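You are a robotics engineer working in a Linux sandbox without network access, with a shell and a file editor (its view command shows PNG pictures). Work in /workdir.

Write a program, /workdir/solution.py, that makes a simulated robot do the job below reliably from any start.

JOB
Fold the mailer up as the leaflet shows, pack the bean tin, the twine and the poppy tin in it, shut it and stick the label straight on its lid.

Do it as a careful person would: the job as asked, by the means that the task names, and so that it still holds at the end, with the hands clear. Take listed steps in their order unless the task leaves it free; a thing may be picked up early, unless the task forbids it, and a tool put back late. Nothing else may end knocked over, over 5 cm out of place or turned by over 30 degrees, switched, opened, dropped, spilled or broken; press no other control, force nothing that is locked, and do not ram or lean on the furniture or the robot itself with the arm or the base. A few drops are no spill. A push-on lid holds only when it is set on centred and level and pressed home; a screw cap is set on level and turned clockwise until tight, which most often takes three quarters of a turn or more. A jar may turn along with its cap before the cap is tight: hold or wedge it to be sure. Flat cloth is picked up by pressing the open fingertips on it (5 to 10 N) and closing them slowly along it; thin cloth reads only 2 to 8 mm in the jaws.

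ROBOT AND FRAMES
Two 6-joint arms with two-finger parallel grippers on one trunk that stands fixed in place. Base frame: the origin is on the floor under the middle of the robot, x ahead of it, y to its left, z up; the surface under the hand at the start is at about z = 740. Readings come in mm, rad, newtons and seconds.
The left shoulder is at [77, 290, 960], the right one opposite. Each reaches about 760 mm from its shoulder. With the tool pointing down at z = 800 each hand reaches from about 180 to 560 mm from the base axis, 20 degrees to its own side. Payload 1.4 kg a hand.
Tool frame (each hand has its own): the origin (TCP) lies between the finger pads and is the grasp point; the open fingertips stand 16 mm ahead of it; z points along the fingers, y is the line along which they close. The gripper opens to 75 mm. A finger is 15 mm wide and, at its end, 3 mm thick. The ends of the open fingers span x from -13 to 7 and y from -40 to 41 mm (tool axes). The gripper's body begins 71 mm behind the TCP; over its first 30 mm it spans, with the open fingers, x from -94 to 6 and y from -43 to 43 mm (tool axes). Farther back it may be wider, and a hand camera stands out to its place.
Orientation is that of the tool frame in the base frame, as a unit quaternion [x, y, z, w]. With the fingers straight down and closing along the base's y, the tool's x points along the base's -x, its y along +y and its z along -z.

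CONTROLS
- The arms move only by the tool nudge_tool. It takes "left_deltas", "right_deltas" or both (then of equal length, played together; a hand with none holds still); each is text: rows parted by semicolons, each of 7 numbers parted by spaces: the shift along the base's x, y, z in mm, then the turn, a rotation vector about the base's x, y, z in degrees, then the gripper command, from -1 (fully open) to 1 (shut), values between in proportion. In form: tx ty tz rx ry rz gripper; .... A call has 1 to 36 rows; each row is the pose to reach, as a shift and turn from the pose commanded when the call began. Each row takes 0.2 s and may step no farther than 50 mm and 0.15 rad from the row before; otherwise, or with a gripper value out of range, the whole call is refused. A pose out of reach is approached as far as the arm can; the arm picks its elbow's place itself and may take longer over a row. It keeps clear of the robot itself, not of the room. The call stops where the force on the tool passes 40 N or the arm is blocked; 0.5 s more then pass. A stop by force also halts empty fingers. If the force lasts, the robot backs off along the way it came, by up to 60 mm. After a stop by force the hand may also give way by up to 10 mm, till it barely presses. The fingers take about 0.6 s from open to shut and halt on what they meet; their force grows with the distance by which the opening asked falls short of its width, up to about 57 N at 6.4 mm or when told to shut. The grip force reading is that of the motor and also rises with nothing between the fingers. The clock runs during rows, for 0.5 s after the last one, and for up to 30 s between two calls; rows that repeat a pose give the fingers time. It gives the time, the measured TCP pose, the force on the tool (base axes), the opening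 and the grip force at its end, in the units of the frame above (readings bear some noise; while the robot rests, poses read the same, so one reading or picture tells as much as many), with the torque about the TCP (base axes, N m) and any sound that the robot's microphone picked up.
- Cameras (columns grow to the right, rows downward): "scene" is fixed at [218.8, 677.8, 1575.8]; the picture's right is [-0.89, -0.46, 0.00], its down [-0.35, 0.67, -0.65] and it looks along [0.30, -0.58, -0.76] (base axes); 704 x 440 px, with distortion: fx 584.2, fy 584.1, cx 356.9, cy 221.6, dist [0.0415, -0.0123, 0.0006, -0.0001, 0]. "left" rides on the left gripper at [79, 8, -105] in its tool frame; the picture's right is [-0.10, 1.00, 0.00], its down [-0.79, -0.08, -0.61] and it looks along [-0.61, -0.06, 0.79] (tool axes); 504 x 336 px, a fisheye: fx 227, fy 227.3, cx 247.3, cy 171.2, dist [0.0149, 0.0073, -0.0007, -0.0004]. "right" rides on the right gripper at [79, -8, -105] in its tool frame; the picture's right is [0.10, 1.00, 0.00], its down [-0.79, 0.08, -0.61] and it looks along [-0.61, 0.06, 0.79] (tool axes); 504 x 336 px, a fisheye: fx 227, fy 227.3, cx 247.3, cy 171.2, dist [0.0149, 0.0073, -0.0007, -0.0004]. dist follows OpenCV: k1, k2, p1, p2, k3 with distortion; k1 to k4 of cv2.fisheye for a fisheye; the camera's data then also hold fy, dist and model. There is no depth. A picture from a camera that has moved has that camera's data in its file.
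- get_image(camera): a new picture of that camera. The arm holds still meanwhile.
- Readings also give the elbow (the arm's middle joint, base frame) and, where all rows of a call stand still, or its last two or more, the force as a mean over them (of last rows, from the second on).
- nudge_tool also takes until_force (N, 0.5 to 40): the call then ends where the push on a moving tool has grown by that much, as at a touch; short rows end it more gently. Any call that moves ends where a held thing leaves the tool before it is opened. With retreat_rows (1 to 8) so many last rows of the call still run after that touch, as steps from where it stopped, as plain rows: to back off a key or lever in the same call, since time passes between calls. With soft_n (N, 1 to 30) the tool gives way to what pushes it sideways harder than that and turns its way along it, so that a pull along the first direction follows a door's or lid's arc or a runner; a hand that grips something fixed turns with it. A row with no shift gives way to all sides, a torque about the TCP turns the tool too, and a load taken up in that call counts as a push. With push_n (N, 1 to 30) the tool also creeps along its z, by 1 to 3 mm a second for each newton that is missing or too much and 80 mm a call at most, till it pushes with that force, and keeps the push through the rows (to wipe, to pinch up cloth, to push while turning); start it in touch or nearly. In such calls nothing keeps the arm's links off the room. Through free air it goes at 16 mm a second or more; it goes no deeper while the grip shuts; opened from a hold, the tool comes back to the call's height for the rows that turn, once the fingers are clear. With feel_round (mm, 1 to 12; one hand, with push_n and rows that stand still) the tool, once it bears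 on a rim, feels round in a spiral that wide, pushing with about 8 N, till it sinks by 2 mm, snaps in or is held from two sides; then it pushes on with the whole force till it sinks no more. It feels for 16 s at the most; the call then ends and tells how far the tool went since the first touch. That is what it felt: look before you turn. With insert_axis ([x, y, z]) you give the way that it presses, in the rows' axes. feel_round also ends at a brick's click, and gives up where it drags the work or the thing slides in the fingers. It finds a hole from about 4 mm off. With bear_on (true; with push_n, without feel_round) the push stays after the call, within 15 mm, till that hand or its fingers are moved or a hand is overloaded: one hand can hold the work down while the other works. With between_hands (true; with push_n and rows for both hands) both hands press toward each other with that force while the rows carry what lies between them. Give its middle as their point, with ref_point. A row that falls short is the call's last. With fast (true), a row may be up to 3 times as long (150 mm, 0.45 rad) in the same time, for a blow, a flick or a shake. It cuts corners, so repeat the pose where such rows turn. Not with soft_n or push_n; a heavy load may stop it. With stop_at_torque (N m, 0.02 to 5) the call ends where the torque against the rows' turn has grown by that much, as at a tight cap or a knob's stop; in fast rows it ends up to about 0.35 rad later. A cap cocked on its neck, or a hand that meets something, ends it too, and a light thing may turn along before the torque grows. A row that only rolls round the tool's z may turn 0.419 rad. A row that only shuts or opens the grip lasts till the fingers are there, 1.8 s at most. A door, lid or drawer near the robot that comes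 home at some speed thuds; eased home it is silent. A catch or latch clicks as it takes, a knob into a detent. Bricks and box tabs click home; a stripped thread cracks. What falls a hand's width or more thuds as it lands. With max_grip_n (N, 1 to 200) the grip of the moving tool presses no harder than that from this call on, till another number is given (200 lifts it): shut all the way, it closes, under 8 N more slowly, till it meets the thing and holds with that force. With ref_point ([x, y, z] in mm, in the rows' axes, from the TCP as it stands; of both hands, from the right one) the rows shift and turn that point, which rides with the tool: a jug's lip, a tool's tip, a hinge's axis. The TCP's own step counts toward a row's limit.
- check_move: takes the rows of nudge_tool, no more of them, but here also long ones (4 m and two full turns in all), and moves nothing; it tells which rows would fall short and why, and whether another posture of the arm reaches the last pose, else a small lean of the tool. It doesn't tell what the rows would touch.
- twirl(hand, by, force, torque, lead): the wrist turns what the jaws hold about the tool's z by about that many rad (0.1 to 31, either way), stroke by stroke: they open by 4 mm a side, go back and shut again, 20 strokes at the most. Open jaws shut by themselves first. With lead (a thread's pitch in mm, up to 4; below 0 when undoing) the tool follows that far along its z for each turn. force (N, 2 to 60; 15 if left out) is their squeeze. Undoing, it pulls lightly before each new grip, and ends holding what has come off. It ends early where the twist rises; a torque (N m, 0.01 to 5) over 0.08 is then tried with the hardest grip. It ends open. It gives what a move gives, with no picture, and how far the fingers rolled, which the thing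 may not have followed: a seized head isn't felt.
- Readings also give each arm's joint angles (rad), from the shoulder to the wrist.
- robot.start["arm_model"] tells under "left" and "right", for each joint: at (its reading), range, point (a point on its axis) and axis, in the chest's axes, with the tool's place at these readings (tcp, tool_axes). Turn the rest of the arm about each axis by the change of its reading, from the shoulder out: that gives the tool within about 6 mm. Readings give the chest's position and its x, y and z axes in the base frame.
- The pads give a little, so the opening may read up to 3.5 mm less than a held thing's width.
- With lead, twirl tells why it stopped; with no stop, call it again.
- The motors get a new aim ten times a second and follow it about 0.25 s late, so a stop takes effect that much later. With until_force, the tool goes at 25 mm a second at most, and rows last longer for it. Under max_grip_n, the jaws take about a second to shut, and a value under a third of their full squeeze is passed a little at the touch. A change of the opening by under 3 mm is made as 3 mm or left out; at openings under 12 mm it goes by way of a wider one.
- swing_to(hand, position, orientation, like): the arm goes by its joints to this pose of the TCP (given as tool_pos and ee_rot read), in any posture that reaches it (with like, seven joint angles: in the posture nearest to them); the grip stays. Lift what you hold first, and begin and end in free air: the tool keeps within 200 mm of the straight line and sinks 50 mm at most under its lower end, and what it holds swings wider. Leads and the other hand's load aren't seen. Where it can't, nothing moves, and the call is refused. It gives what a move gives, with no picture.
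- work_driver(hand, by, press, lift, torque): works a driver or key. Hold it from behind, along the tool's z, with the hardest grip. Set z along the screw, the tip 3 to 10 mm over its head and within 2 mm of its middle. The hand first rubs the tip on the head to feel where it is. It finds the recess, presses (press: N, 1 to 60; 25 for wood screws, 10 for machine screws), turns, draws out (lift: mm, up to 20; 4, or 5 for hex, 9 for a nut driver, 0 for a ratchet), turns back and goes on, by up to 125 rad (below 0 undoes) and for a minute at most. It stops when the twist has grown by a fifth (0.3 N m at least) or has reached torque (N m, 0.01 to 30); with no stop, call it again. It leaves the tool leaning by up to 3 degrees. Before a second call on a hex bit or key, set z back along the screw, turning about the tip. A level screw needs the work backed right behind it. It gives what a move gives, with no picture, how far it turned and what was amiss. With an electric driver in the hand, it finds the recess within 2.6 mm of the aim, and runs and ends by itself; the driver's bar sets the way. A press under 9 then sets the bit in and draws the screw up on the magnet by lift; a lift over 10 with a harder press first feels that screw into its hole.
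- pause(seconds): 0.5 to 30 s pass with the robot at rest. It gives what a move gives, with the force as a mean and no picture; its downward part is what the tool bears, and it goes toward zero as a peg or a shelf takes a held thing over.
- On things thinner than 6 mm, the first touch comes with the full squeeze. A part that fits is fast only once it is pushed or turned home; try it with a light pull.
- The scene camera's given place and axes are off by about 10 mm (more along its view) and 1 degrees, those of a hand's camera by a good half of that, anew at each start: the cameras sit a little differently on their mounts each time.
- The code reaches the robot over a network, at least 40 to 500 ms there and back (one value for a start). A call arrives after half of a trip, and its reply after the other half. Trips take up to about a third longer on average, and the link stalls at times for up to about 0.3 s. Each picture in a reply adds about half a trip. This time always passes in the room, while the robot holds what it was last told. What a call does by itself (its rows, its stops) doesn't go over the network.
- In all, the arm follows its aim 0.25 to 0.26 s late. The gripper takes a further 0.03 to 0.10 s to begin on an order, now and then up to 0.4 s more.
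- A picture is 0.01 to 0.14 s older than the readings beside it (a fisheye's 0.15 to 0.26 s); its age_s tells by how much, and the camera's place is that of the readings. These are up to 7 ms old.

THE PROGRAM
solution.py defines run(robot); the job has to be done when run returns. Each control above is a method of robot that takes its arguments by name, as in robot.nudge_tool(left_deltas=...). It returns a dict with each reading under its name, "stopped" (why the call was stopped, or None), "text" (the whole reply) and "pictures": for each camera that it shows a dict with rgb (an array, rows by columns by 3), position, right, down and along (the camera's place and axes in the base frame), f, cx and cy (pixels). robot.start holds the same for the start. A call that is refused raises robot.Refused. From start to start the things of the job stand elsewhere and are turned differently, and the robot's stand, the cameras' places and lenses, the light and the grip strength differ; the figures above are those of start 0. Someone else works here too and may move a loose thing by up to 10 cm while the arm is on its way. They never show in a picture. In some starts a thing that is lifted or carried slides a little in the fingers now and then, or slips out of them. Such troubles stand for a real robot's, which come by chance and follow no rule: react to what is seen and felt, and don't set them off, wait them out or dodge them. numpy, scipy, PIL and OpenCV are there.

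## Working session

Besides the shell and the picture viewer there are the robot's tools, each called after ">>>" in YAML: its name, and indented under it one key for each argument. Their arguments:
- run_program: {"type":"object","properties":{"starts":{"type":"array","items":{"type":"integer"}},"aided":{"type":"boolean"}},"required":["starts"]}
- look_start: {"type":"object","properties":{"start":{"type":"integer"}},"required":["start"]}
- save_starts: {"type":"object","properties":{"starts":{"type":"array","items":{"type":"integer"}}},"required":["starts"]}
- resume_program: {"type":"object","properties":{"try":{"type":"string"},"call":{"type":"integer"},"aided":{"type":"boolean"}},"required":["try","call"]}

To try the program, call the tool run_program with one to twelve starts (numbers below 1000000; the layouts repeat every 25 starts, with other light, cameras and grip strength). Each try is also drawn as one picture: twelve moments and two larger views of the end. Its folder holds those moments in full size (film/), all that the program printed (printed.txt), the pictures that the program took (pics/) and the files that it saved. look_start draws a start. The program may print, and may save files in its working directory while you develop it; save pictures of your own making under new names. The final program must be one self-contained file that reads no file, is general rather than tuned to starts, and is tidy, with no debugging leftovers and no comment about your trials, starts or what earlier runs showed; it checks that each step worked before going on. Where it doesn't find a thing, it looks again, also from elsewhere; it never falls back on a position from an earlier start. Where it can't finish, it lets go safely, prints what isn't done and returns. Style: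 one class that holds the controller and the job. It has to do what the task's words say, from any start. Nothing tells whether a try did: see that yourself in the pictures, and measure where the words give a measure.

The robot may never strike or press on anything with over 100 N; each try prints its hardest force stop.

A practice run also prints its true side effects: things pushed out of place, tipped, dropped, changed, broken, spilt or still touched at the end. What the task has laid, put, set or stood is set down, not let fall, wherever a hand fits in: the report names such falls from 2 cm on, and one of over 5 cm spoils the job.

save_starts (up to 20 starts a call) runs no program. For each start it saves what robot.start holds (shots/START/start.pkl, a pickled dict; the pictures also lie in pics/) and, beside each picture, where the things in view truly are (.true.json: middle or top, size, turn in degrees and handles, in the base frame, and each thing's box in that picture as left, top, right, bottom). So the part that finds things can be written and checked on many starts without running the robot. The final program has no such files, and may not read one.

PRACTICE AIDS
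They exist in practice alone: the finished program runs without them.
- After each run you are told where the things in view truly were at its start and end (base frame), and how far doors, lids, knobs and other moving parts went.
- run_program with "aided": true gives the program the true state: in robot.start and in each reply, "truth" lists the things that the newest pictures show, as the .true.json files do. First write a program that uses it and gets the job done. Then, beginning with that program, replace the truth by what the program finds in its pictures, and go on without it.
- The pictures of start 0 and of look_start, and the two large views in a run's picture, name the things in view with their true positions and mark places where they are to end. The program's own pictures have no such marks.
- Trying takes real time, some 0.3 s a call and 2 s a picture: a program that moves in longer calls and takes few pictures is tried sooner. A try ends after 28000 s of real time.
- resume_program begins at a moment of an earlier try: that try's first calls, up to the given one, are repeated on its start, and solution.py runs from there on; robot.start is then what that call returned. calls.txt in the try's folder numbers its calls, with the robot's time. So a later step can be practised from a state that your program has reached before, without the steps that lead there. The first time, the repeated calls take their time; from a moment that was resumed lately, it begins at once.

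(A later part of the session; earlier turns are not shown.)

View /workdir/runs/108_start37/film.png

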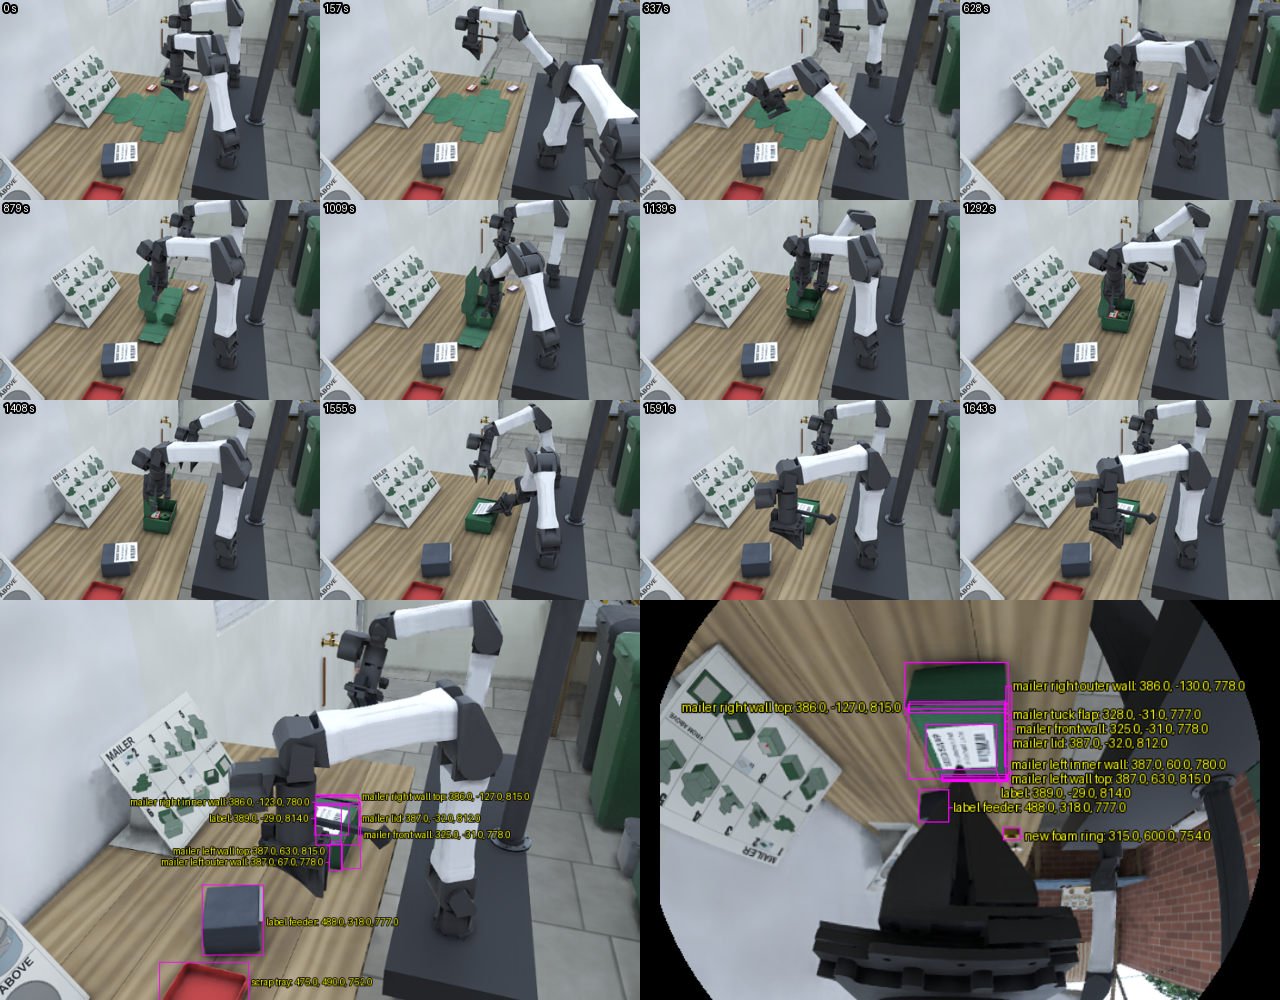

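```bash
cd /workdir/src; cat p1_math.py p3a_tables.py
```

```text
"""Fold the mailer, pack the bean tin, the twine and the poppy tin, shut it and label it.

Lengths are in mm, forces in N, joint angles in rad, all other angles in degrees.
The arms are soft and sit some degrees off their readings, so they are first calibrated
on the flat mailer; the mailer itself is followed by fitting a folding model to pictures.
"""
import re
from contextlib import suppress
from types import SimpleNamespace as Record

import cv2
import numpy as np
from scipy.spatial.transform import Rotation
from scipy.stats import theilslopes

HANDS = ('left', 'right')
SIDE = {'left': 1, 'right': -1}
OTHER = {'left': 'right', 'right': 'left'}
TABLE = 740.
UP = np.array([0, 0, 1.])
NO_PUSH = (0, 0, 0)


# ---------------------------------------------------------------- rotations

def unit(vector):
    return np.asarray(vector, float) / (np.linalg.norm(vector) + 1e-12)


def rotation(vector):
    """Matrix of a rotation vector (rad)."""
    return cv2.Rodrigues(np.asarray(vector, float))[0]


def rotvec(matrix):
    return Rotation.from_matrix(matrix).as_rotvec()


def about(axis, degrees):
    return rotation(np.asarray(axis, float) * np.radians(degrees))


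def yawed(degrees):
    return about(UP, degrees)


def pitched(degrees):
    """Swings a tool that points down so that it points ahead by this much."""
    return about((0, -1, 0), degrees)


def heading(vector):
    return np.degrees(np.arctan2(vector[1], vector[0]))


def wrapped(degrees, period=360):
    return (degrees + period / 2) % period - period / 2


def level(degrees):
    """Level unit vector with this heading."""
    return yawed(degrees)[:, 0]


def leaning(lean):
    """Tool axes for (ahead, inward, roll) of a left hand that points down; a matrix stays as it is."""
    if np.ndim(lean) == 2:
        return lean
    ahead, inward, roll = lean
    return about((-inward, -ahead, 0), 1) @ yawed(roll) @ np.diag([-1., 1, -1])


# ---------------------------------------------------------------- arms

JOINT_LOW = np.array([-2.583, -1.536, 0.035, -1.536, 0.035, -2.059])
JOINT_HIGH = np.array([3.019, 2.059, 3.054, 1.536, 3.107, 2.059])
JOINT_MIDDLE = np.array([0, 0.5, 1.5, 1, 1.57, 0])
STIFFNESS = np.array([80, 80, 80, 10, 10, 10.])             # N m / rad
FRICTION_LAG = np.array([9, 29, 20, 18, 17, 18]) * 1e-3     # by which a moving joint trails
FRICTION_BIAS = np.array([0, -4, -2, 0, 0, 0]) * 1e-3
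LINK_MASSES = np.array([1.47, 0.98, 0.47, 0.40, 0.7])
UPPER_ARM, FOREARM, WRIST_LINK = 264., np.array([245, 0, 60.]), 74.
FLANGE_TO_TOOL = np.array([[0, 0, 1.], [0, 1, 0], [-1, 0, 0]])
WRIST_TO_TCP = np.array([44, 0, 166.4])
TIP = np.array([-3, 0, 16.])                                # between the fingertips, in tool axes
FULL_GAP = 75.
HAND_CORNERS = np.array([(x, y, z) for xs, half, zs in (((-10, 4), 41, (16,)), ((-94, 7), 60, (-62, -72)),
                                                        ((-94, 6), 43, (-101,)), ((71, 101), 21, (-99, -127)))
                         for x in xs for y in (-half, half) for z in zs], float)
TRUNK_FRONT, TRUNK_TOP = 176, 872

# An arm's errors: joint offsets, camera place and turn, sag, backlash by motion and by load,
# place and turn of the arm's foot, joint scales. These are their likely sizes.
ERROR_SIZES = np.r_[[.03] * 6, [4] * 3, [.01] * 3, [.005] * 3, .02, .05, .05, [.01] * 12,
                    [5] * 3, [.012] * 3, [.01] * 6]


def shoulder(hand):
    return np.array([60.2, 300. * SIDE[hand], 960])


def chain(hand, joints):
    """Place and axes of the tool, then a point on each joint's axis and the axes themselves."""
    side = SIDE[hand]
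    trunk = rotation(-side * joints[0] * UP)
    across = trunk[:, 1]
    upper, fore, wrist = (rotation(across * angle) @ trunk for angle in np.cumsum(joints[1:4] - [0, np.pi / 2, 0]))
    points = np.cumsum([shoulder(hand), 20 * trunk[:, 0], UPPER_ARM * upper[:, 2], fore @ FOREARM,
                        WRIST_LINK * wrist[:, 0], np.zeros(3)], axis=0)
    flange = wrist @ rotation(side * (joints[4] - np.pi / 2) * UP)
    turn = flange @ rotation([-side * joints[5], 0, 0]) @ FLANGE_TO_TOOL
    axes = np.array([-side * UP, across, across, across, side * wrist[:, 2], -side * flange[:, 0]])
    return points[5] + turn @ WRIST_TO_TCP, turn, points, axes


def forward(hand, joints):
    return chain(hand, joints)[:2]


def inverse(hand, place, turn):
    """Joint angles for a tool pose, and their margin to the limits (below 0: out of reach)."""
    side = SIDE[hand]
    wrist = place - turn @ WRIST_TO_TCP - shoulder(hand)
    yaw = np.arctan2(wrist[1], wrist[0])
    local = rotation(-yaw * UP) @ turn
    swing = np.arcsin(np.clip(local[1, 2], -1, 1))
    pitch = np.arctan2(-local[2, 2], local[0, 2])
    rest = (rotation([0, pitch, 0]) @ rotation(swing * UP)).T @ local @ FLANGE_TO_TOOL.T
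    out = np.hypot(wrist[0], wrist[1]) - 20 - WRIST_LINK * np.cos(pitch)
    high = wrist[2] + WRIST_LINK * np.sin(pitch)
    fore, span = np.linalg.norm(FOREARM), np.hypot(out, high)
    bend = np.arccos(np.clip((span ** 2 - UPPER_ARM ** 2 - fore ** 2) / (2 * UPPER_ARM * fore), -1, 1))
    lift = np.arctan2(out, high) - np.arctan2(fore * np.sin(bend), UPPER_ARM + fore * np.cos(bend))
    elbow = bend + np.arctan2(FOREARM[2], FOREARM[0])
    joints = np.array([-side * yaw, lift, elbow, pitch - lift - elbow + np.pi / 2, np.pi / 2 + side * swing,
                       -side * np.arctan2(rest[2, 1], rest[1, 1])])
    return joints, min((joints - JOINT_LOW).min(), (JOINT_HIGH - joints).min(), (UPPER_ARM + fore - span) / 100)


def reach_margin(hand, tip, turn):
    return inverse(hand, tip - turn @ TIP, turn)[1]


def reaching(hand, tips, roll=0):
    """The least pitch, and the tool axes, with which the fingertips reach all these places."""
    for pitch in range(10, 72, 4):
        turn = yawed(heading(tips[0] - shoulder(hand))) @ leaning((pitch, 0, roll))
        if min(reach_margin(hand, tip, turn) for tip in tips) > 0.1:
            break
    return pitch, turn


def within_reach(hand, tip, turn):
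    """These tool axes, tilted outward as far as the arm's reach demands."""
    axis = unit(np.cross(tip - shoulder(hand), UP))
    trials = (about(axis, tilt) @ turn for tilt in range(25))
    return next((trial for trial in trials if reach_margin(hand, tip, trial) > 0.02), turn)


def tip_jacobian(hand, joints):
    """Motion of the fingertips (m) and turn of the tool for each joint, 6 by 6."""
    place, turn, points, axes = chain(hand, joints)
    return np.hstack([np.cross(axes, (place + turn @ TIP - points) / 1000), axes])


def gravity_torques(hand, joints):
    _, turn, points, axes = chain(hand, joints)
    masses = np.vstack([(points[1:4] + points[2:5]) / 2, points[4] + turn @ [0, 0, 20], points[4] + turn @ [5, 0, 80]])
    moments = np.array([LINK_MASSES[k:] @ (masses[k:] - points[k + 1]) for k in range(5)]) / 1000
    return np.r_[0, -9.81 * (axes[1:, 0] * moments[:, 1] - axes[1:, 1] * moments[:, 0])]


def true_pose(hand, errors, joints, motion):
    """Where the fingertips really are at these joint readings, reached in the directions `motion`."""
    load = gravity_torques(hand, joints)
    place, turn = forward(hand, joints + errors[:6] + errors[12:18] * load + errors[18:24] * motion
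                          + errors[24:30] * np.tanh(load / 0.1) + errors[36:] * (joints - JOINT_MIDDLE))
    foot, tilt = shoulder(hand), rotation(errors[33:36])
    return tilt @ (place + turn @ TIP - foot) + foot + errors[30:33], tilt @ turn


def hand_camera(hand, errors, tip, turn):
    """Place and axes of a hand's camera."""
    along = unit([-0.607, -0.0615 * SIDE[hand], 0.792])
    down = unit(np.cross(along, [-0.1 * SIDE[hand], 0.995, 0]))
    axes = np.column_stack([np.cross(down, along), down, along])
    return tip + turn @ ([79, 8 * SIDE[hand], -105] + errors[6:9] - TIP), turn @ rotation(errors[9:12]) @ axes


def clear_of_trunk(place, turn):
    """The nearest pose ahead in which the hand is off the robot's trunk."""
    corners = place + HAND_CORNERS @ turn.T
    inside = np.minimum(TRUNK_FRONT - corners[:, 0], TRUNK_TOP - corners[:, 2])
    return place + [max(0, inside.max()), 0, 0], turn


def between(start, end, count):
    """Poses on the straight way from one pose to another, the last included."""
    swing = rotvec(end[1] @ start[1].T)
    return [(start[0] + (end[0] - start[0]) * k / count, rotation(swing * k / count) @ start[1])
            for k in range(1, count + 1)]


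def short_of(start, end, distance):
    """The pose this far before the end of the straight way between two poses."""
    share = max(0, 1 - distance / (np.linalg.norm(end[0] - start[0]) + 1e-6))
    return between(start, end, 100)[max(0, int(100 * share) - 1)]


def strides(start, end, shift, turn):
    """How many steps of this shift (mm) and turn (rad) lie between two poses."""
    return max(np.linalg.norm(end[0] - start[0]) / shift, np.linalg.norm(rotvec(end[1] @ start[1].T)) / turn)


def short_rows(start, rows):
    """Rows of (place, axes, grip) with more put in wherever one would step too far."""
    return [(*part, row[2]) for last, row in zip([start, *rows], rows)
            for part in between(last, row, int(strides(last, row, 48, 0.145)) + 1)]


# ---------------------------------------------------------------- the mailer

CARD = 3.
WALL_X, WALL_Y = 61.3, 98.9
LID_X, TUCK_X, INNER_Y, STRIP_END = 134.2, 253.7, 178.5, 249.
DRAG_MIDDLE, DRAG_RADIUS, DRAG_SHARE = 50, 195, 0.82


def oblong(x0, x1, y0, y1):
    return [(x0, y0), (x1, y0), (x1, y1), (x0, y1)]


def mailer_panels():
    """Name -> parent, point on the crease, crease axis, outline in the flat blank (x to the lid, y left).

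    The base itself may rock about its back crease.
    """
    def both(half):
        return half + [(x, -y) for x, y in half[::-1]]

    ear = [(65, 95.2), (65, 150), (67.5, 153.3), (118, 153), (131, 128), (133, 95.2)]
    panels = {
        'base': (None, (WALL_X, 0), (0, 1), oblong(-WALL_X, WALL_X, -WALL_Y, WALL_Y)),
        'front': ('base', (-WALL_X, 0), (0, 1),
                  both([(-WALL_X, 95.2), (-134.3, 95.2), (-134.3, 10.6), (-126.8, 7.3), (-123.8, 0.1)])),
        'back': ('base', (WALL_X, 0), (0, -1), oblong(WALL_X, LID_X, -95.2, 95.2)),
        'lid': ('back', (LID_X, 0), (0, -1), oblong(LID_X, TUCK_X, -87.2, 87.2)),
        'tuck': ('lid', (TUCK_X, 0), (0, -1), both([(TUCK_X, 83), (305, 82.3), (315.5, 78), (319.7, 68)]))}
    sides = {
        'front_ear': ('front', 95.2, [(-x, y) for x, y in ear]),
        'back_ear': ('back', 95.2, ear),
        'wing': ('lid', 87.2, [(137, 87.2), (143, 110), (160, 132.5), (187, 150.6), (223, 150.6), (245, 87.2)]),
        'outer': ('base', WALL_Y, oblong(-62, 62, WALL_Y, 171.8)),
        'top': ('outer', 171.8, oblong(-58.7, 58.7, 171.8, INNER_Y)),
        'inner': ('top', INNER_Y, [(-58.5, INNER_Y), (58.5, INNER_Y), (56, STRIP_END), (-56, STRIP_END)])}
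    for hand, side in SIDE.items():
        for name, (parent, crease, outline) in sides.items():
            panels[f'{hand} {name}'] = (f'{hand} {parent}' if parent in sides else parent, (0, side * crease),
                                        (side, 0), [(x, side * y) for x, y in outline])
    return panels


PANELS = mailer_panels()
PARTS = list(PANELS)
PARENTS = [None if parent is None else PARTS.index(parent) for parent, *_ in PANELS.values()]
CREASE_POINTS = np.array([(*point, 0.) for _, point, _, _ in PANELS.values()])
CREASE_AXES = np.array([(*axis, 0.) for _, _, axis, _ in PANELS.values()])
# A state of the mailer is an array: its place, two small tilts, its yaw, then each crease's angle.
SLOT = {name: k for k, name in enumerate(['x', 'y', 'z', 'roll', 'pitch', 'yaw'] + PARTS)}


def flat_state(x, y, yaw):
    return np.r_[x, y, TABLE + CARD / 2, 0, 0, yaw, np.zeros(len(PARTS))]


def panel_frames(state):
    """For each panel, the turn and shift that take points of the flat blank to the room."""
    root = yawed(state[5]) @ about((state[3], state[4], 0), 1), state[:3]
    frames = []
    for parent, point, axis, angle in zip(PARENTS, CREASE_POINTS, CREASE_AXES, state[6:]):
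        turn, shift = root if parent is None else frames[parent]
        fold = about(axis, angle)
        frames.append((turn @ fold, shift + turn @ (point - fold @ point)))
    return np.array([turn for turn, _ in frames]), np.array([shift for _, shift in frames])


def panel(name, **angles):
    """Turn and shift of a middle or left panel in the mailer's own frame, folded by the named angles."""
    state = np.zeros(len(SLOT))
    for crease, angle in angles.items():
        state[SLOT.get(crease) or SLOT['left ' + crease]] = angle
    turns, shifts = panel_frames(state)
    k = PARTS.index(name if name in PANELS else 'left ' + name)
    return turns[k], shifts[k]


def on_panel(name, point, **angles):
    turn, shift = panel(name, **angles)
    return turn @ point + shift


def panel_outlines(state):
    return [np.array([(x, y, 0) for x, y in outline]) @ turn.T + shift
            for (*_, outline), turn, shift in zip(PANELS.values(), *panel_frames(state))]


def dragged(middle, yaw, spots, slides):
    """Stages (middle, yaw in rad) of the flat mailer while a fingertip on it moves; places are complex numbers.

    Friction under the card decides how it turns, and the finger slips a little.
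    """
    stages, move = [], DRAG_SHARE * slides / 4
    for _ in range(4):
        lever = (spots - DRAG_MIDDLE) * np.exp(1j * yaw)
        spin = (lever.conj() * move).imag / (np.abs(lever) ** 2 + DRAG_RADIUS ** 2)
        middle, yaw = middle + move + lever * (1 - np.exp(1j * spin)), yaw + spin
        stages.append((middle, yaw))
    return np.array([middle for middle, _ in stages]), np.array([yaw for _, yaw in stages])


# ---------------------------------------------------------------- paths of the fingertips

# What the right hand passes low over, beside the blank.
HAND_ROOM = [(-140, 0), (-140, -185), (-65, -185), (-65, -292), (65, -292), (65, -200), (420, -175), (420, 0)]
# What the left hand sweeps below the top of the label feeder, in each part of the work.
FLAT_ROOM = [(-140, 0), (-140, 285), (70, 285), (70, 220), (330, 220), (330, 0)]
EAR_ROOM, ROLL_ROOM, WING_ROOM = oblong(-130, 200, 0, 315), oblong(-130, 90, 0, 360), oblong(-10, 90, 0, 260)
# Gripping a flat panel between its edge and its face: (the hand's tilt, where the load bears, gap).
PRISE_STEPS = (-3.3, 0, 75), (-2.6, 10, 70), (-2.1, 15, 65), (-1.6, 20, 61), (-1, 20, 57), (-0.3, 20, 53)
# Back wall: (angle, distance behind the card, lean), then (angle, radius, distance, lean, push, drag to the crease).
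BACK_SWEEP = ((20, 27, (30, 65, 0)), (40, 25, (25, 68, 10)), (60, 20, (15, 68, 15)), (80, 16, (10, 62, 10)),
              (100, 13, (8, 50, 0)), (120, 7, (0, 35, 0)))
BACK_PRESS = ((130, 170, 7, (-5, 25, 0), 1, 1), (135, 120, 6, (-6, 22, 0), 1.4, 1.4), (136, 80, 6, (-6, 22, 0), 2.2, 2.2),
              (138, 58, 5, (-6, 22, 0), 3, 2), (152, 58, 4, (-3, 18, 0), 5), (165, 58, 3, (0, 12, 0), 7),
              (172, 58, 2, (0, 12, 0), 11))
BACK_RELEASE = ((165, 58, 3, (0, 12, 0), 2), (138, 70, 8, (-6, 22, 0), 0), (120, 130, 10, (-8, 35, 0), 0),
                (100, 200, 16, (5, 50, 0), 0), (80, 230, 25, (10, 55, 0), 0))
# Ears: (angle, distance behind the card, lean).
EAR_SWEEP = {'front': ((0, 6, (20, 15, -90)), (30, 9, (20, 30, -90)), (60, 11, (12, 40, -85)), (90, 10, (8, 42, -80)),
                       (120, 9, (6, 42, -80)), (145, 8, (5, 38, -80)), (160, 8, (5, 30, -80))),
             'back': ((0, 10, (0, 45, 10)), (30, 8, (0, 47, 25)), (60, 7, (10, 45, 35)), (90, 6, (20, 45, 40)),
                      (120, 4, (25, 48, 40)), (145, 5, (30, 45, 40)), (167, 5, (35, 42, 40)))}
# Side walls: (outer, top and inner crease, radius on the inner wall, lean, gap, push, drag).
ROLL_X = -12
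ROLL_PATH = ((65, 5, 28, 15, 55, 30, 0.5, 0), (88, 8, 30, 15, 55, 60, 1, 0), (90, 20, 32, 15, 55, 70, 4),
             (90, 40, 34, 15, 55, 70, 5), (90, 60, 36, 17, 55, 70, 5), (90, 78, 40, 23, 48, 65, 4),
             (90, 84, 55, 31, 32, 48, 3), (90, 88, 70, 39, 14, 33, 2), (90, 88, 82, 45, 5, 26, 1))
RIDGE_LEAN = 15, 20, -50
# A strip that is bent already: (outer crease, radius on the outer wall, lean, gap, push).
STRADDLE_PATH = ((60, 55, 52, 75, 1), (75, 52, 45, 75, 1.5), (90, 48, 35, 75, 2), (90, 42, 20, 60, 2), (90, 36, 10, 45, 1.5),
                 (90, 32, 5, 26, 1))
ROLLED = {'outer': 89.7, 'top': 82, 'inner': 98, 'front_ear': 89.6, 'back_ear': 89.6}

# Goods: the hand's pitch and heading, the gap that frees the thing, and the way down into the mailer (place, tilt).
# The twine shoves the bean tin against the back wall, which leaves room for the tuck flap.
PACKING = {'bean tin': (16, -90, 55, ((12, 32, 57, 20), (23, 32, 26, 20), (27, 32, 14, 20))),
           'twine': (15, 0, 64, ((-18, 28, 55, 0), (-31, 28, 30, 0), (-30, 28, 9, 0), (-18, 28, 10, 5), (-6, 28, 10, 7),
                                 (-6, 28, 10, 7), (-13, 28, 4, 2))),
           'poppy tin': (20, 0, 57, ((-13, -42, 55, 0), (-10, -42, 15, 0), (-9, -42, 3, 0)))}
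# Wings: (angle, radius, gap, push, distance behind the card).
WING_SWEEP = ((0, 50, 75, 1.5, 6), (25, 50, 75, 1.5, 6), (50, 50, 75, 1.5, 5), (75, 50, 75, 1.5, 3),
              (100, 48, 75, 1.5, 3), (120, 46, 70, 1.5, 3), (140, 44, 50, 1, 2))
# Lid between the fingers: (lid, tuck flap, radius on the flap, gap, tool pitch, push on the flap, push on the lid).
LID_SWING = ((36, 112, 43, 44, 20, 2, 1.6), (45, 113, 42, 44, 25, 2.2, 2), (53, 114, 42, 44, 29, 2.3, 2.2),
             (60, 114, 41, 44, 33, 2.3, 2.2), (66, 112, 39, 44, 36, 2.2, 2.2))
LID_DRAG = 14       # how far an upright lid draws the mailer along
# Lid under the back finger: (lid, radius, gap, tool pitch, push).
LID_PRESS = ((73, 80, 44, 22, 4), (77, 80, 60, 12, 4.5), (82, 81, 75, 6, 4.5), (88, 83, 75, 3, 4.5),
             (90, 85, 75, 3, 7), (90, 85, 75, 3, 12))
# Label: the corner's way up and toward the label's middle.
PEEL = ((10, 1), (20, 4), (32, 9), (45, 15), (60, 22), (80, 30), (110, 40))
CORNER = np.array([14 - LABEL_LENGTH / 2, LABEL_WIDTH / 2 - 11, 0])
LID_HEIGHT = 75


def label_arc(angle, corner):
    """The held corner of a label that slopes at this angle, with its far edge in place on the lid."""
    return np.array([46 - 77 * np.cos(np.radians(angle)), CORNER[1] * corner, LID_HEIGHT + 2 + 77 * np.sin(np.radians(angle))])
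```

```bash
cd /workdir/src; cat p3_control.py p4_see.py
```

```text
# ---------------------------------------------------------------- the controller and the job

def step(at=None, lean=None, **more):
    """A waypoint in the mailer's frame, with y outward on the moving hand's side; see MailerJob.waypoint."""
    return dict(at=at, lean=lean, **more)


def wait(rows):
    return step(rows=rows)


# Stances (fingertips, lean) from which a hand's camera sees the mailer.
LOW_VIEW = (-15, 175, 170), (8, 8, -75)
HIGH_VIEW = (-30, 205, 235), (8, 28, -75)
FRONT_VIEW = (-70, 150, 235), (15, 15, -40)
LABEL_VIEW = (25, 65, 185), (0, 33, -90)
# Places (ahead, outward) from which a hand's camera overlooks its own side of the table.
OVERLOOKS = (300, 300), (480, 300), (390, 420)
UNKNOWNS = {'left': np.arange(42), 'right': np.arange(42, 84), 'scene': np.arange(84, 90)}


class MailerJob:
    def __init__(self, robot):
        self.robot = robot
        self.reading = robot.start
        self.random = np.random.default_rng(1)
        self.casts = {}
        self.clicks = 0
        self.reviving = False
        self.sights = []
        self.guess = np.zeros(90)
        self.guess_size = np.r_[ERROR_SIZES, ERROR_SIZES, [15] * 3, [0.025] * 3]
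        self.calibration = self.guess.copy()
        self.state = flat_state(0, 0, 0)
        self.locked = {}
        self.holder = self.carried = None
        self.things = {}
        self.arms = {}
        for hand in HANDS:
            self.arms[hand] = Record(lag=FRICTION_LAG, bias=FRICTION_BIAS, trails=[], lean=(0, 0, 0), gap=FULL_GAP,
                                     astray=True, extra=np.zeros(3))
            self.take_over(hand)

    # ------------------------------------------------------------ readings

    def read_pose(self, hand):
        return (np.array(self.reading[hand + '_tool_pos'], float),
                Rotation.from_quat(self.reading[hand + '_ee_rot']).as_matrix())

    def read_joints(self, hand):
        """The joint angles, and for each the way it last moved (it trails its command)."""
        joints = inverse(hand, *self.read_pose(hand))[0]
        return joints, np.tanh((inverse(hand, *self.arms[hand].sent)[0] - joints) / 0.008)

    def errors(self, hand):
        return self.calibration[UNKNOWNS[hand]]

    def pose(self, hand):
        """Where the fingertips are, and the tool's axes."""
        return true_pose(hand, self.errors(hand), *self.read_joints(hand))

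    def opening(self, hand):
        return self.reading[hand + '_opening']

    def take_over(self, hand):
        """Go on from where the arm stands."""
        arm = self.arms[hand]
        arm.sent = self.read_pose(hand)
        arm.joints, arm.motion, arm.load = self.read_joints(hand)[0], np.zeros(6), np.zeros(6)
        arm.goal = self.pose(hand)

    def anchor(self, hand, turned=False):
        """Make the place where the fingertips have come to rest their goal."""
        arm = self.arms[hand]
        tip, turn = self.pose(hand)
        arm.goal = tip, turn if turned else arm.goal[1]
        arm.joints = self.solve(hand, *arm.goal, arm.motion)

    # ------------------------------------------------------------ moving

    def solve(self, hand, tip, turn, motion):
        """Joint readings at which the fingertips really have this pose."""
        turn = within_reach(hand, tip, turn)
        aim, aim_turn = tip - turn @ TIP, turn
        for _ in range(3):
            got, got_turn = true_pose(hand, self.errors(hand), inverse(hand, aim, aim_turn)[0], motion)
            aim, aim_turn = aim + (tip - turn @ TIP) - (got - got_turn @ TIP), turn @ got_turn.T @ aim_turn
        tip = aim + aim_turn @ TIP
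        turn = within_reach(hand, tip, aim_turn)
        joints, margin = inverse(hand, tip - turn @ TIP, turn)
        if margin < -0.3:
            raise RuntimeError(f'the {hand} hand cannot reach {np.round(tip)}')
        return joints

    def play(self, hand, plan, **options):
        """Run through (joints, gap, load), commanding ahead by the joints' friction and by their give under the load."""
        arm, rows = self.arms[hand], []
        for joints, gap, load in plan:
            arm.motion = np.clip(arm.motion + (joints - arm.joints) / 0.002, -1, 1)
            arm.joints, arm.gap, arm.load = joints, gap, load
            ahead = joints + arm.bias + arm.motion * arm.lag + tip_jacobian(hand, joints) @ load / STIFFNESS
            pose = clear_of_trunk(*forward(hand, np.clip(ahead, JOINT_LOW + 0.01, JOINT_HIGH - 0.01)))
            rows.append((*pose, 1 - 2 * gap / FULL_GAP))
        for _ in range(12):
            if not rows:
                return True
            rows = short_rows(arm.sent, rows)
            batch, rows = rows[:36], rows[36:]
            deltas = ';'.join(' '.join(f'{value:.2f}' for value in (
                *(place - arm.sent[0]), *np.degrees(rotvec(turn @ arm.sent[1].T)), grip)) for place, turn, grip in batch)
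            self.reading = self.robot.nudge_tool(**{hand + '_deltas': deltas}, **options)
            stopped, text = self.reading['stopped'], self.reading['text']
            self.clicks += text.count('click')
            poses, arm.sent = [arm.sent, *batch], batch[-1][:2]
            slipped = re.search(r'row (\d+).*left the tool', text)
            short = re.search(r'out of reach.*?row (\d+).*?short by ([\d.]+) mm', text)
            if stopped:
                arm.sent, arm.astray = self.read_pose(hand), True
                self.press_again(OTHER[hand])
                if not slipped:
                    break
                rows = batch[int(slipped[1]) - 1:] + rows
            elif short:
                row, arm.astray = int(short[1]), True
                arm.sent = short_of(*poses[row - 1:row + 1], float(short[2]))
                rows = batch[row:] + rows
        sent = arm.sent
        self.take_over(hand)
        arm.sent = sent
        return False

    def press_again(self, hand):
        """A stop of either hand makes both go slack."""
        arm = self.arms[hand]
        arm.sent, arm.astray = self.read_pose(hand), True
        if arm.load.any() and not self.reviving:
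            self.reviving = True
            self.play(hand, [(arm.joints, arm.gap, arm.load * share) for share in (0.5, 1)])
            self.reviving = False

    def glide(self, hand, *waypoints, **options):
        """Straight lines through waypoints in the room.

        Each may give: tip, turn, gap, load (force and torque to press with), pace (mm a row) and least rows.
        """
        arm, plan = self.arms[hand], []
        pose, gap, load, joints, motion = arm.goal, arm.gap, arm.load, arm.joints, arm.motion
        for point in waypoints:
            goal = np.array(point.get('tip', pose[0]), float), point.get('turn', pose[1])
            gap, new_load = point.get('gap', gap), np.r_[point.get('load', load), 0, 0, 0][:6]
            count = max(int(strides(pose, goal, point.get('pace', 10), 0.1)) + 1, point.get('rows', 1))
            for k, part in enumerate(between(pose, goal, count), 1):
                before, joints = joints, self.solve(hand, *part, motion)
                motion = np.clip(motion + (joints - before) / 0.002, -1, 1)
                plan.append((joints, gap, load + (new_load - load) * k / count))
            pose, load = goal, new_load
        arm.goal = pose
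        return self.play(hand, plan, **options)

    def sweep(self, hand, joints, gap=None):
        """Through free air, evenly in all joints."""
        arm = self.arms[hand]
        poses = [forward(hand, part) for part in np.linspace(arm.joints, joints, 11)]
        count = int(10 * max(strides(a, b, 40, 0.12) for a, b in zip(poses, poses[1:]))) + 1
        arm.goal = true_pose(hand, self.errors(hand), joints, np.zeros(6))
        return self.play(hand, [(part, arm.gap if gap is None else gap, np.zeros(6))
                                for part in [*np.linspace(arm.joints, joints, count + 1)[1:], joints]])

    def swing(self, hand, place, turn):
        """Let the robot itself plan the way; this also makes its commanded pose known."""
        like = np.insert(inverse(hand, place, turn)[0], 2, 0)
        self.reading = self.robot.swing_to(hand=hand, position=place.tolist(), like=like.tolist(),
                                           orientation=Rotation.from_matrix(turn).as_quat().tolist())
        self.take_over(hand)
        if not self.reading['stopped']:
            self.arms[hand].sent = place, turn
        self.arms[hand].astray = False

    def travel(self, hand, tip, turn, gap=None):
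        if self.arms[hand].astray:
            place, axes = self.read_pose(hand)
            with suppress(self.robot.Refused):
                self.swing(hand, place + (25 if place[2] < 940 else -25) * UP, axes)
        return self.sweep(hand, self.solve(hand, np.asarray(tip, float), turn, np.zeros(6)), gap)

    def slide(self, hand, end, turn, press):
        """Draw what the fingertips are on along the table, pushing harder for as long as they lag."""
        way, push = unit(end - self.arms[hand].goal[0]), 0.35 * press
        self.glide(hand, dict(load=-press * UP, rows=3))
        for _ in range(4):
            self.glide(hand, dict(load=push * way - press * UP), dict(tip=end, turn=turn, pace=12), {})
            lag = (end - self.pose(hand)[0]) @ way
            if lag < 6:
                break
            push += min(2, 0.07 * lag)
        self.anchor(hand)

    def park(self, hand):
        self.travel(hand, [270, 430 * SIDE[hand], 985], leaning((0, 0, 0)))

    def spread_arms(self):
        """Swing both arms out of the scene camera's view of the table."""
        for hand in HANDS:
            outward = 112 * SIDE[hand]
            self.travel(hand, shoulder(hand) + 280 * level(outward) + 25 * UP, yawed(outward) @ leaning((0, 0, 0)))

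    # ------------------------------------------------------------ moving about the mailer

    def site(self, hand):
        """Origin and axes of the mailer's frame; for the right hand it is mirrored."""
        return np.r_[self.state[:2], TABLE + CARD / 2], yawed(self.state[5]) * [1, SIDE[hand], 1]

    def waypoint(self, hand, at=None, lean=None, push=None, twist=NO_PUSH, finger=0, **more):
        """A step as a waypoint in the room.

        `at` is where the middle of the fingertips is to be, or with `finger`, the point
        that far along the closing line; `push` and `twist` are what the hand presses with.
        """
        arm, side = self.arms[hand], SIDE[hand]
        origin, axes = self.site(hand)
        if lean is not None:
            arm.lean = lean
        more['turn'] = axes @ leaning(arm.lean) * [1, side, 1]
        if at is not None:
            more['tip'] = origin + axes @ at - more['turn'][:, 1] * side * finger
        if push is not None:
            more['load'] = np.r_[axes @ push, side * axes @ twist]
        return more

    def move(self, hand, *steps, **options):
        return self.glide(hand, *(self.waypoint(hand, **one) for one in steps), **options)

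    def fly(self, hand, at, lean, gap=None, finger=0):
        point = self.waypoint(hand, at, lean, finger=finger)
        return self.travel(hand, point['tip'], point['turn'], gap)

    def insist(self, hand, one):
        """A step with the extra push (4 N at most) that the lag in the steps before has asked for."""
        arm = self.arms[hand]
        point = self.waypoint(hand, **one)
        point['load'] = point['load'] + np.r_[arm.extra, 0, 0, 0]
        self.glide(hand, point, {})
        slopes = tip_jacobian(hand, arm.joints)[:, :3]
        give = 1000 * slopes.T @ (slopes / STIFFNESS[:, None]) + 1.5 * np.eye(3)
        lag = arm.goal[0] - self.pose(hand)[0]
        extra = arm.extra + 0.7 * np.linalg.solve(give, unit(lag) * max(0, np.linalg.norm(lag) - 2))
        arm.extra = unit(extra) * min(4, np.linalg.norm(extra))

    def where(self, hand):
        """The fingertips in the mailer's frame."""
        origin, axes = self.site(hand)
        return axes.T @ (self.pose(hand)[0] - origin)

    def rise(self, hand, height):
        """Stop pressing and go up, drawing back as far as the arm's reach demands."""
        tip, turn = self.arms[hand].goal
        top, back = np.r_[tip[:2], max(tip[2], TABLE + height)], level(heading(shoulder(hand) - tip))
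        top = max((top + back * k for k in range(0, 130, 10)), key=lambda place: min(0, reach_margin(hand, place, turn)))
        self.glide(hand, dict(load=NO_PUSH), dict(tip=top, pace=25))

    def bear_down(self, hand, force):
        """Press down and stay so; friction in the joints may trip the force stop, then press less."""
        for less in (0, 3, 6):
            if self.move(hand, step(push=(0, 0, less - force), rows=3)):
                return

    def hold_down(self, hand, at, lean, force, gap, height):
        self.fly(hand, (*at, height), lean, gap)
        self.move(hand, step((*at, 12), pace=20), step((*at, 3), pace=4))
        self.bear_down(hand, force)

    def until(self, what, done, act, tries=3):
        """Act till `done` holds."""
        for attempt in range(tries):
            if done():
                return
            act(attempt)
        if not done():
            raise RuntimeError(what)

    # ------------------------------------------------------------ seeing

    def arm_spheres(self, hand):
        """Balls (x, y, z, radius) that cover an arm."""
        place, turn, points, _ = chain(hand, self.read_joints(hand)[0])
        links = np.vstack([np.linspace(points[k], points[k + 1], 6) for k in (1, 2, 3)])
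        half = self.opening(hand) / 2
        parts = np.array([(-44, 0, -140, 45), (-44, 0, -85, 62), (-20, 0, -35, 28 + half / 2), (0, half, 0, 16),
                          (0, -half, 0, 16), (85, 0, -113, 30), (35, 0, -116, 20)])
        return np.vstack([np.c_[links, np.full(len(links), 55)], np.c_[place + parts[:, :3] @ turn.T, parts[:, 3]]])

    def camera_pose(self, sight, calibration):
        values = calibration[UNKNOWNS[sight.camera]]
        if sight.camera == 'scene':
            return sight.given[0] + values[:3], rotation(values[3:]) @ sight.given[1]
        return hand_camera(sight.camera, values, *true_pose(sight.camera, values, *sight.given))

    def see(self, camera):
        """A new picture with its colour layers and the camera's pose."""
        picture = self.robot.get_image(camera=camera)['pictures'][camera]
        view = Record(camera=camera, lens={key: picture[key] for key in ('model', 'dist', 'f', 'fy', 'cx', 'cy')})
        if camera == 'scene':
            left, _, right = np.linalg.svd(np.column_stack([picture[key] for key in ('right', 'down', 'along')]))
            view.given, view.doubt = (np.array(picture['position'], float), left @ right), (1, 0.001)
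        else:
            view.given = self.read_joints(camera)
            view.doubt = (4, 0.012) if self.arms[camera].load.any() else (1, 0.003)
        if not any(sight.camera == camera for sight in self.sights):
            view.doubt = 15, 0.025 if camera == 'scene' else 0.07
        view.eye, view.axes = self.camera_pose(view, self.calibration)
        if self.casts.get(camera) is None:
            self.casts[camera] = colour_cast(view, picture['rgb'])
        vars(view).update(colour_layers(picture['rgb'], 0 if self.casts[camera] is None else self.casts[camera]))
        view.usable = usable_part(view)
        view.arms = np.vstack([self.arm_spheres(hand) for hand in HANDS if hand != camera])
        return view

    def overlook(self, hand, ahead, outward, roll=0):
        """A picture of the table from high over a place on the hand's own side."""
        self.travel(hand, [ahead, outward * SIDE[hand], 960], yawed(roll * SIDE[hand]) @ leaning((3, 0, 0)), 0)
        return self.see(hand)

    def angle(self, crease):
        return self.state[SLOT[crease]]

    def expect(self, angles):
        for crease, angle in angles.items():
            self.state[SLOT[crease]] = angle

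    def estimate(self, views, unsure):
        """Fit the mailer to pictures; `unsure` gives the range of the creases that may have changed much."""
        state = self.state.copy()
        spread = np.r_[12, 12, 0.7, 0.6, 0.6, 4, 0.3, np.full(len(PARTS) - 1, 4.)]
        spread[[SLOT[hand + ' top'] for hand in HANDS]] = 0.3
        for crease in unsure:
            spread[SLOT[crease]] = 10
        for crease, angle in self.locked.items():
            state[SLOT[crease]], spread[SLOT[crease]] = angle, 0.2
        for reaches in ((12, 7), (7, 4, 3)):
            for crease, (low, high) in unsure.items():
                trials = np.tile(state, (int((high - low) / 4) + 2, 1))
                trials[1:, SLOT[crease]] = np.linspace(low, high, len(trials) - 1)
                if crease == 'base':
                    trials[:, SLOT['back']] = np.maximum(trials[:, SLOT['back']], trials[:, SLOT['base']])
                often_hidden = crease.endswith(('ear', 'wing'))
                state = best_state(views, trials, 0.4 * often_hidden * np.abs(trials[:, SLOT[crease]] - self.angle(crease)))
            fit = fit_edges(views, state, spread, reaches)
            state = fit.state
        return fit

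    def look(self, hand, stance=HIGH_VIEW, unsure=None):
        """Find the mailer's place and folds anew, if need be from elsewhere and all over the table."""
        unsure = {crease: span for crease, span in (unsure or {}).items() if crease not in self.locked}
        for where in (stance, FRONT_VIEW, HIGH_VIEW):
            self.fly(hand, *where)
            views = [self.see(camera) for camera in (hand, OTHER[hand], 'scene')]
            fit, known = self.estimate(views, unsure), self.state
            for view in (views[0], views[2]):
                if fit.share < 0.55:
                    self.state = search_table(view, known, range(-60, 61, 5))
                    fit = max(fit, self.estimate(views, unsure), key=lambda one: one.found)
            self.state = known
            if fit.share >= 0.55 and fit.found > 40:
                self.state = fit.state
                return
        raise RuntimeError('the mailer cannot be made out')

    # ------------------------------------------------------------ calibration on the flat mailer

    def misfit(self, sight, calibration):
        """Weighted gap between where the model puts a camera and where its picture of the blank does."""
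        x, y, yaw = calibration[sight.blank]
        eye, axes = self.camera_pose(sight, calibration)
        return sight.weight @ np.r_[eye - [x, y, 0] - yawed(yaw) @ sight.eye, rotvec(axes @ (yawed(yaw) @ sight.axes).T)]

    def measure_blank(self, view):
        """The camera's pose as the outline of the flat blank tells it."""
        view.doubt = 20, 0.08
        fit = fit_edges([view], self.state, np.zeros(len(SLOT)), (20, 14, 9, 5, 3, 3))
        if fit.share < 0.7:
            seen = search_table(view, self.state, range(-12, 13, 3))
            turn = yawed(self.state[5] - seen[5])
            view.eye, view.axes = self.state[:3] + turn @ (view.eye - seen[:3]), turn @ view.axes
            fit = fit_edges([view], self.state, np.zeros(len(SLOT)), (20, 14, 9, 5, 3, 3))
        return fit

    def learn(self, view):
        """Add a picture of the flat blank to the calibration."""
        fit = self.measure_blank(view)
        if fit.share < 0.7 or fit.found < 60:
            return False
        view, back = corrected(view, fit.camera), yawed(-self.state[5])
        cover = fit.camera_cover + np.diag([0.4] * 3 + [0.0015] * 3) ** 2
        sight = Record(camera=view.camera, given=view.given, blank=len(self.guess) - np.array([3, 2, 1]),
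                       eye=back @ (view.eye - [*self.state[:2], 0]), axes=back @ view.axes,
                       weight=np.linalg.cholesky(np.linalg.inv(cover)).T)
        sight.columns = np.r_[UNKNOWNS[view.camera], sight.blank]
        nudges = np.diag(self.guess_size)[sight.columns] / 100
        sight.slopes = np.column_stack([self.misfit(sight, self.calibration + nudge) - self.misfit(sight, self.calibration - nudge)
                                        for nudge in nudges]) * 50
        self.sights.append(sight)
        self.adjust()
        return True

    def adjust(self):
        """Robust least squares over all sights for both arms, the scene camera and the blank's places.

        A sight that the others contradict is left out.
        """
        def solution():
            weighted = slopes * weights[:, None, None]
            cover = np.linalg.inv(np.eye(len(self.guess)) + np.tensordot(weighted, slopes, ((0, 1), (0, 1))))
            return cover @ ((self.guess - self.calibration) / self.guess_size - np.tensordot(misfits, weighted)), cover

        slopes, weights = np.zeros((len(self.sights), 6, len(self.guess))), np.ones(len(self.sights))
        for rows, sight in zip(slopes, self.sights):
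            rows[:, sight.columns] = sight.slopes
        misfits = np.array([self.misfit(sight, self.calibration) for sight in self.sights])
        for _ in range(5):
            change, cover = solution()
            discord = [weight and rest @ np.linalg.solve(np.eye(6) - rows @ cover @ rows.T, rest)
                       for weight, rows, rest in zip(weights, slopes, misfits + slopes @ change)]
            if max(discord) < 150:
                break
            weights[np.argmax(discord)] = 0
        self.calibration = self.calibration + change * self.guess_size
        misfits = np.array([self.misfit(sight, self.calibration) for sight in self.sights])
        sizes = np.sum(misfits ** 2, 1)
        weights /= max(1, np.median(sizes) / 5) + sizes / 60
        self.calibration = self.calibration + solution()[0] * self.guess_size
        self.state = flat_state(*self.calibration[-3:])

    def safe_pose(self, hand, joints):
        """Whether the hand is well off the table, the label feeder, the leaflet and the trunk."""
        place, turn = forward(hand, joints)
        x, y, z = (place + HAND_CORNERS @ turn.T).T
        return bool(np.all((z > np.where((y > 160) | (x < 205), 885, 800)) & (x < 610)))

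    def viewpoint(self, hand):
        """Joint angles for a picture of the blank from a random side, safely reached."""
        centre, axes = self.site('left')
        for _ in range(3000):
            tip = centre + axes @ self.random.uniform((-60, -130, 65), (140, 130, 180))
            turn = yawed(heading(tip - shoulder(hand))) @ leaning(self.random.uniform((-8, -42, -105), (40, 42, 105)))
            joints, margin = inverse(hand, tip - turn @ TIP, turn)
            eye, camera = hand_camera(hand, np.zeros(42), tip, turn)
            x, y, _ = axes.T @ (eye + camera[:, 2] * (TABLE - eye[2]) / min(camera[2, 2], -0.1) - centre)
            if margin > 0.08 and camera[2, 2] < -0.55 and eye[2] > 860 and -60 < x < 240 and abs(y) < 150 and all(
                    self.safe_pose(hand, part) for part in np.linspace(self.arms[hand].joints, joints, 12)[1:]):
                return joints
        raise RuntimeError('there is no room to look at the mailer')

    def learn_friction(self, hand):
        """How far each joint trails its command in either direction."""
        arm = self.arms[hand]
        arm.trails.append((arm.motion, inverse(hand, *arm.sent)[0] - self.read_joints(hand)[0]))
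        motions, trails = np.moveaxis(arm.trails, 0, -1)
        low, high = (np.array([np.median([*trails[k][motions[k] * sign > 0.9], FRICTION_BIAS[k] + sign * FRICTION_LAG[k]])
                               for k in range(6)]) for sign in (-1, 1))
        arm.bias, arm.lag = (high + low) / 2, (high - low) / 2

    def find_blank(self):
        """The flat mailer as the scene camera sees it with the arms out of the way, or else as a hand's camera does."""
        for camera in ('scene', 'scene', 'right', 'left'):
            self.spread_arms()
            view = self.see(camera) if camera == 'scene' else self.overlook(camera, 340, 30)
            state = search_table(view, flat_state(400, 0, 0), range(-180, 180, 5))
            fit = fit_edges([view], state, np.r_[20, 20, 0, 0, 0, 5, np.zeros(len(PARTS))], (12, 8, 5, 3, 3))
            if fit.share > 0.6 and fit.found > 80:
                self.state = fit.state
                return view
        raise RuntimeError('the flat mailer is not found')

    def calibrate(self, counts):
        """Picture the flat blank from many sides; begin again if it is moved meanwhile."""
        view = self.find_blank()
        for _ in range(3):
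            before = list(self.sights), self.guess, self.guess_size, self.calibration
            place = self.state[[0, 1, 5]]
            self.guess, self.calibration = np.r_[self.guess, place], np.r_[self.calibration, place]
            self.guess_size = np.r_[self.guess_size, 50, 50, 5]
            self.learn(view)
            learnt = [self.calibrate_hand(hand, count) for hand, count in counts.items()]
            assumed = self.state
            view = self.find_blank()
            if all(learnt) and np.all(np.abs(self.state - assumed)[[0, 1, 5]] < (4, 4, 1.2)):
                return view
            self.sights, self.guess, self.guess_size, self.calibration = before
            view = self.find_blank()
        raise RuntimeError('the arms cannot be calibrated')

    def calibrate_hand(self, hand, count):
        self.park(OTHER[hand])
        self.travel(hand, [350, 130 * SIDE[hand], 940], leaning((0, 0, 0)), FULL_GAP)
        good = 0
        for _ in range(2 * count):
            if good < count:
                self.sweep(hand, self.viewpoint(hand))
                self.learn_friction(hand)
                good += self.learn(self.see(hand))
        self.travel(hand, [350, 130 * SIDE[hand], 960], leaning((0, 0, 0)))
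        self.travel(hand, [300, 300 * SIDE[hand], 985], leaning((0, 0, 0)))
        return good == count

    def survey_table(self, view):
        """How far the table is free behind the mailer in this view, and its near and right edges as seen from above."""
        x, y = map_points()[:, 0, 0], map_points()[0, :, 1]
        lane = table_top(view)[x > 600][:, (y > -130) & (y < 60)]
        above = self.overlook('right', 400, 290, 90)
        wood = table_top(above) & (from_above(above, above.wood) > 0.5)
        columns, rows = wood[:, (y > -360) & (y < -210)].T, wood[(x > 340) & (x < 650)]
        self.table = Record(near=np.percentile(x[columns[columns.any(1)].argmax(1)], 25),
                            right=np.median(y[rows[rows.any(1)].argmax(1)]),
                            far=np.percentile(x[x > 600][lane.argmin(0)], 35) - MAP_CELL / 2)
```

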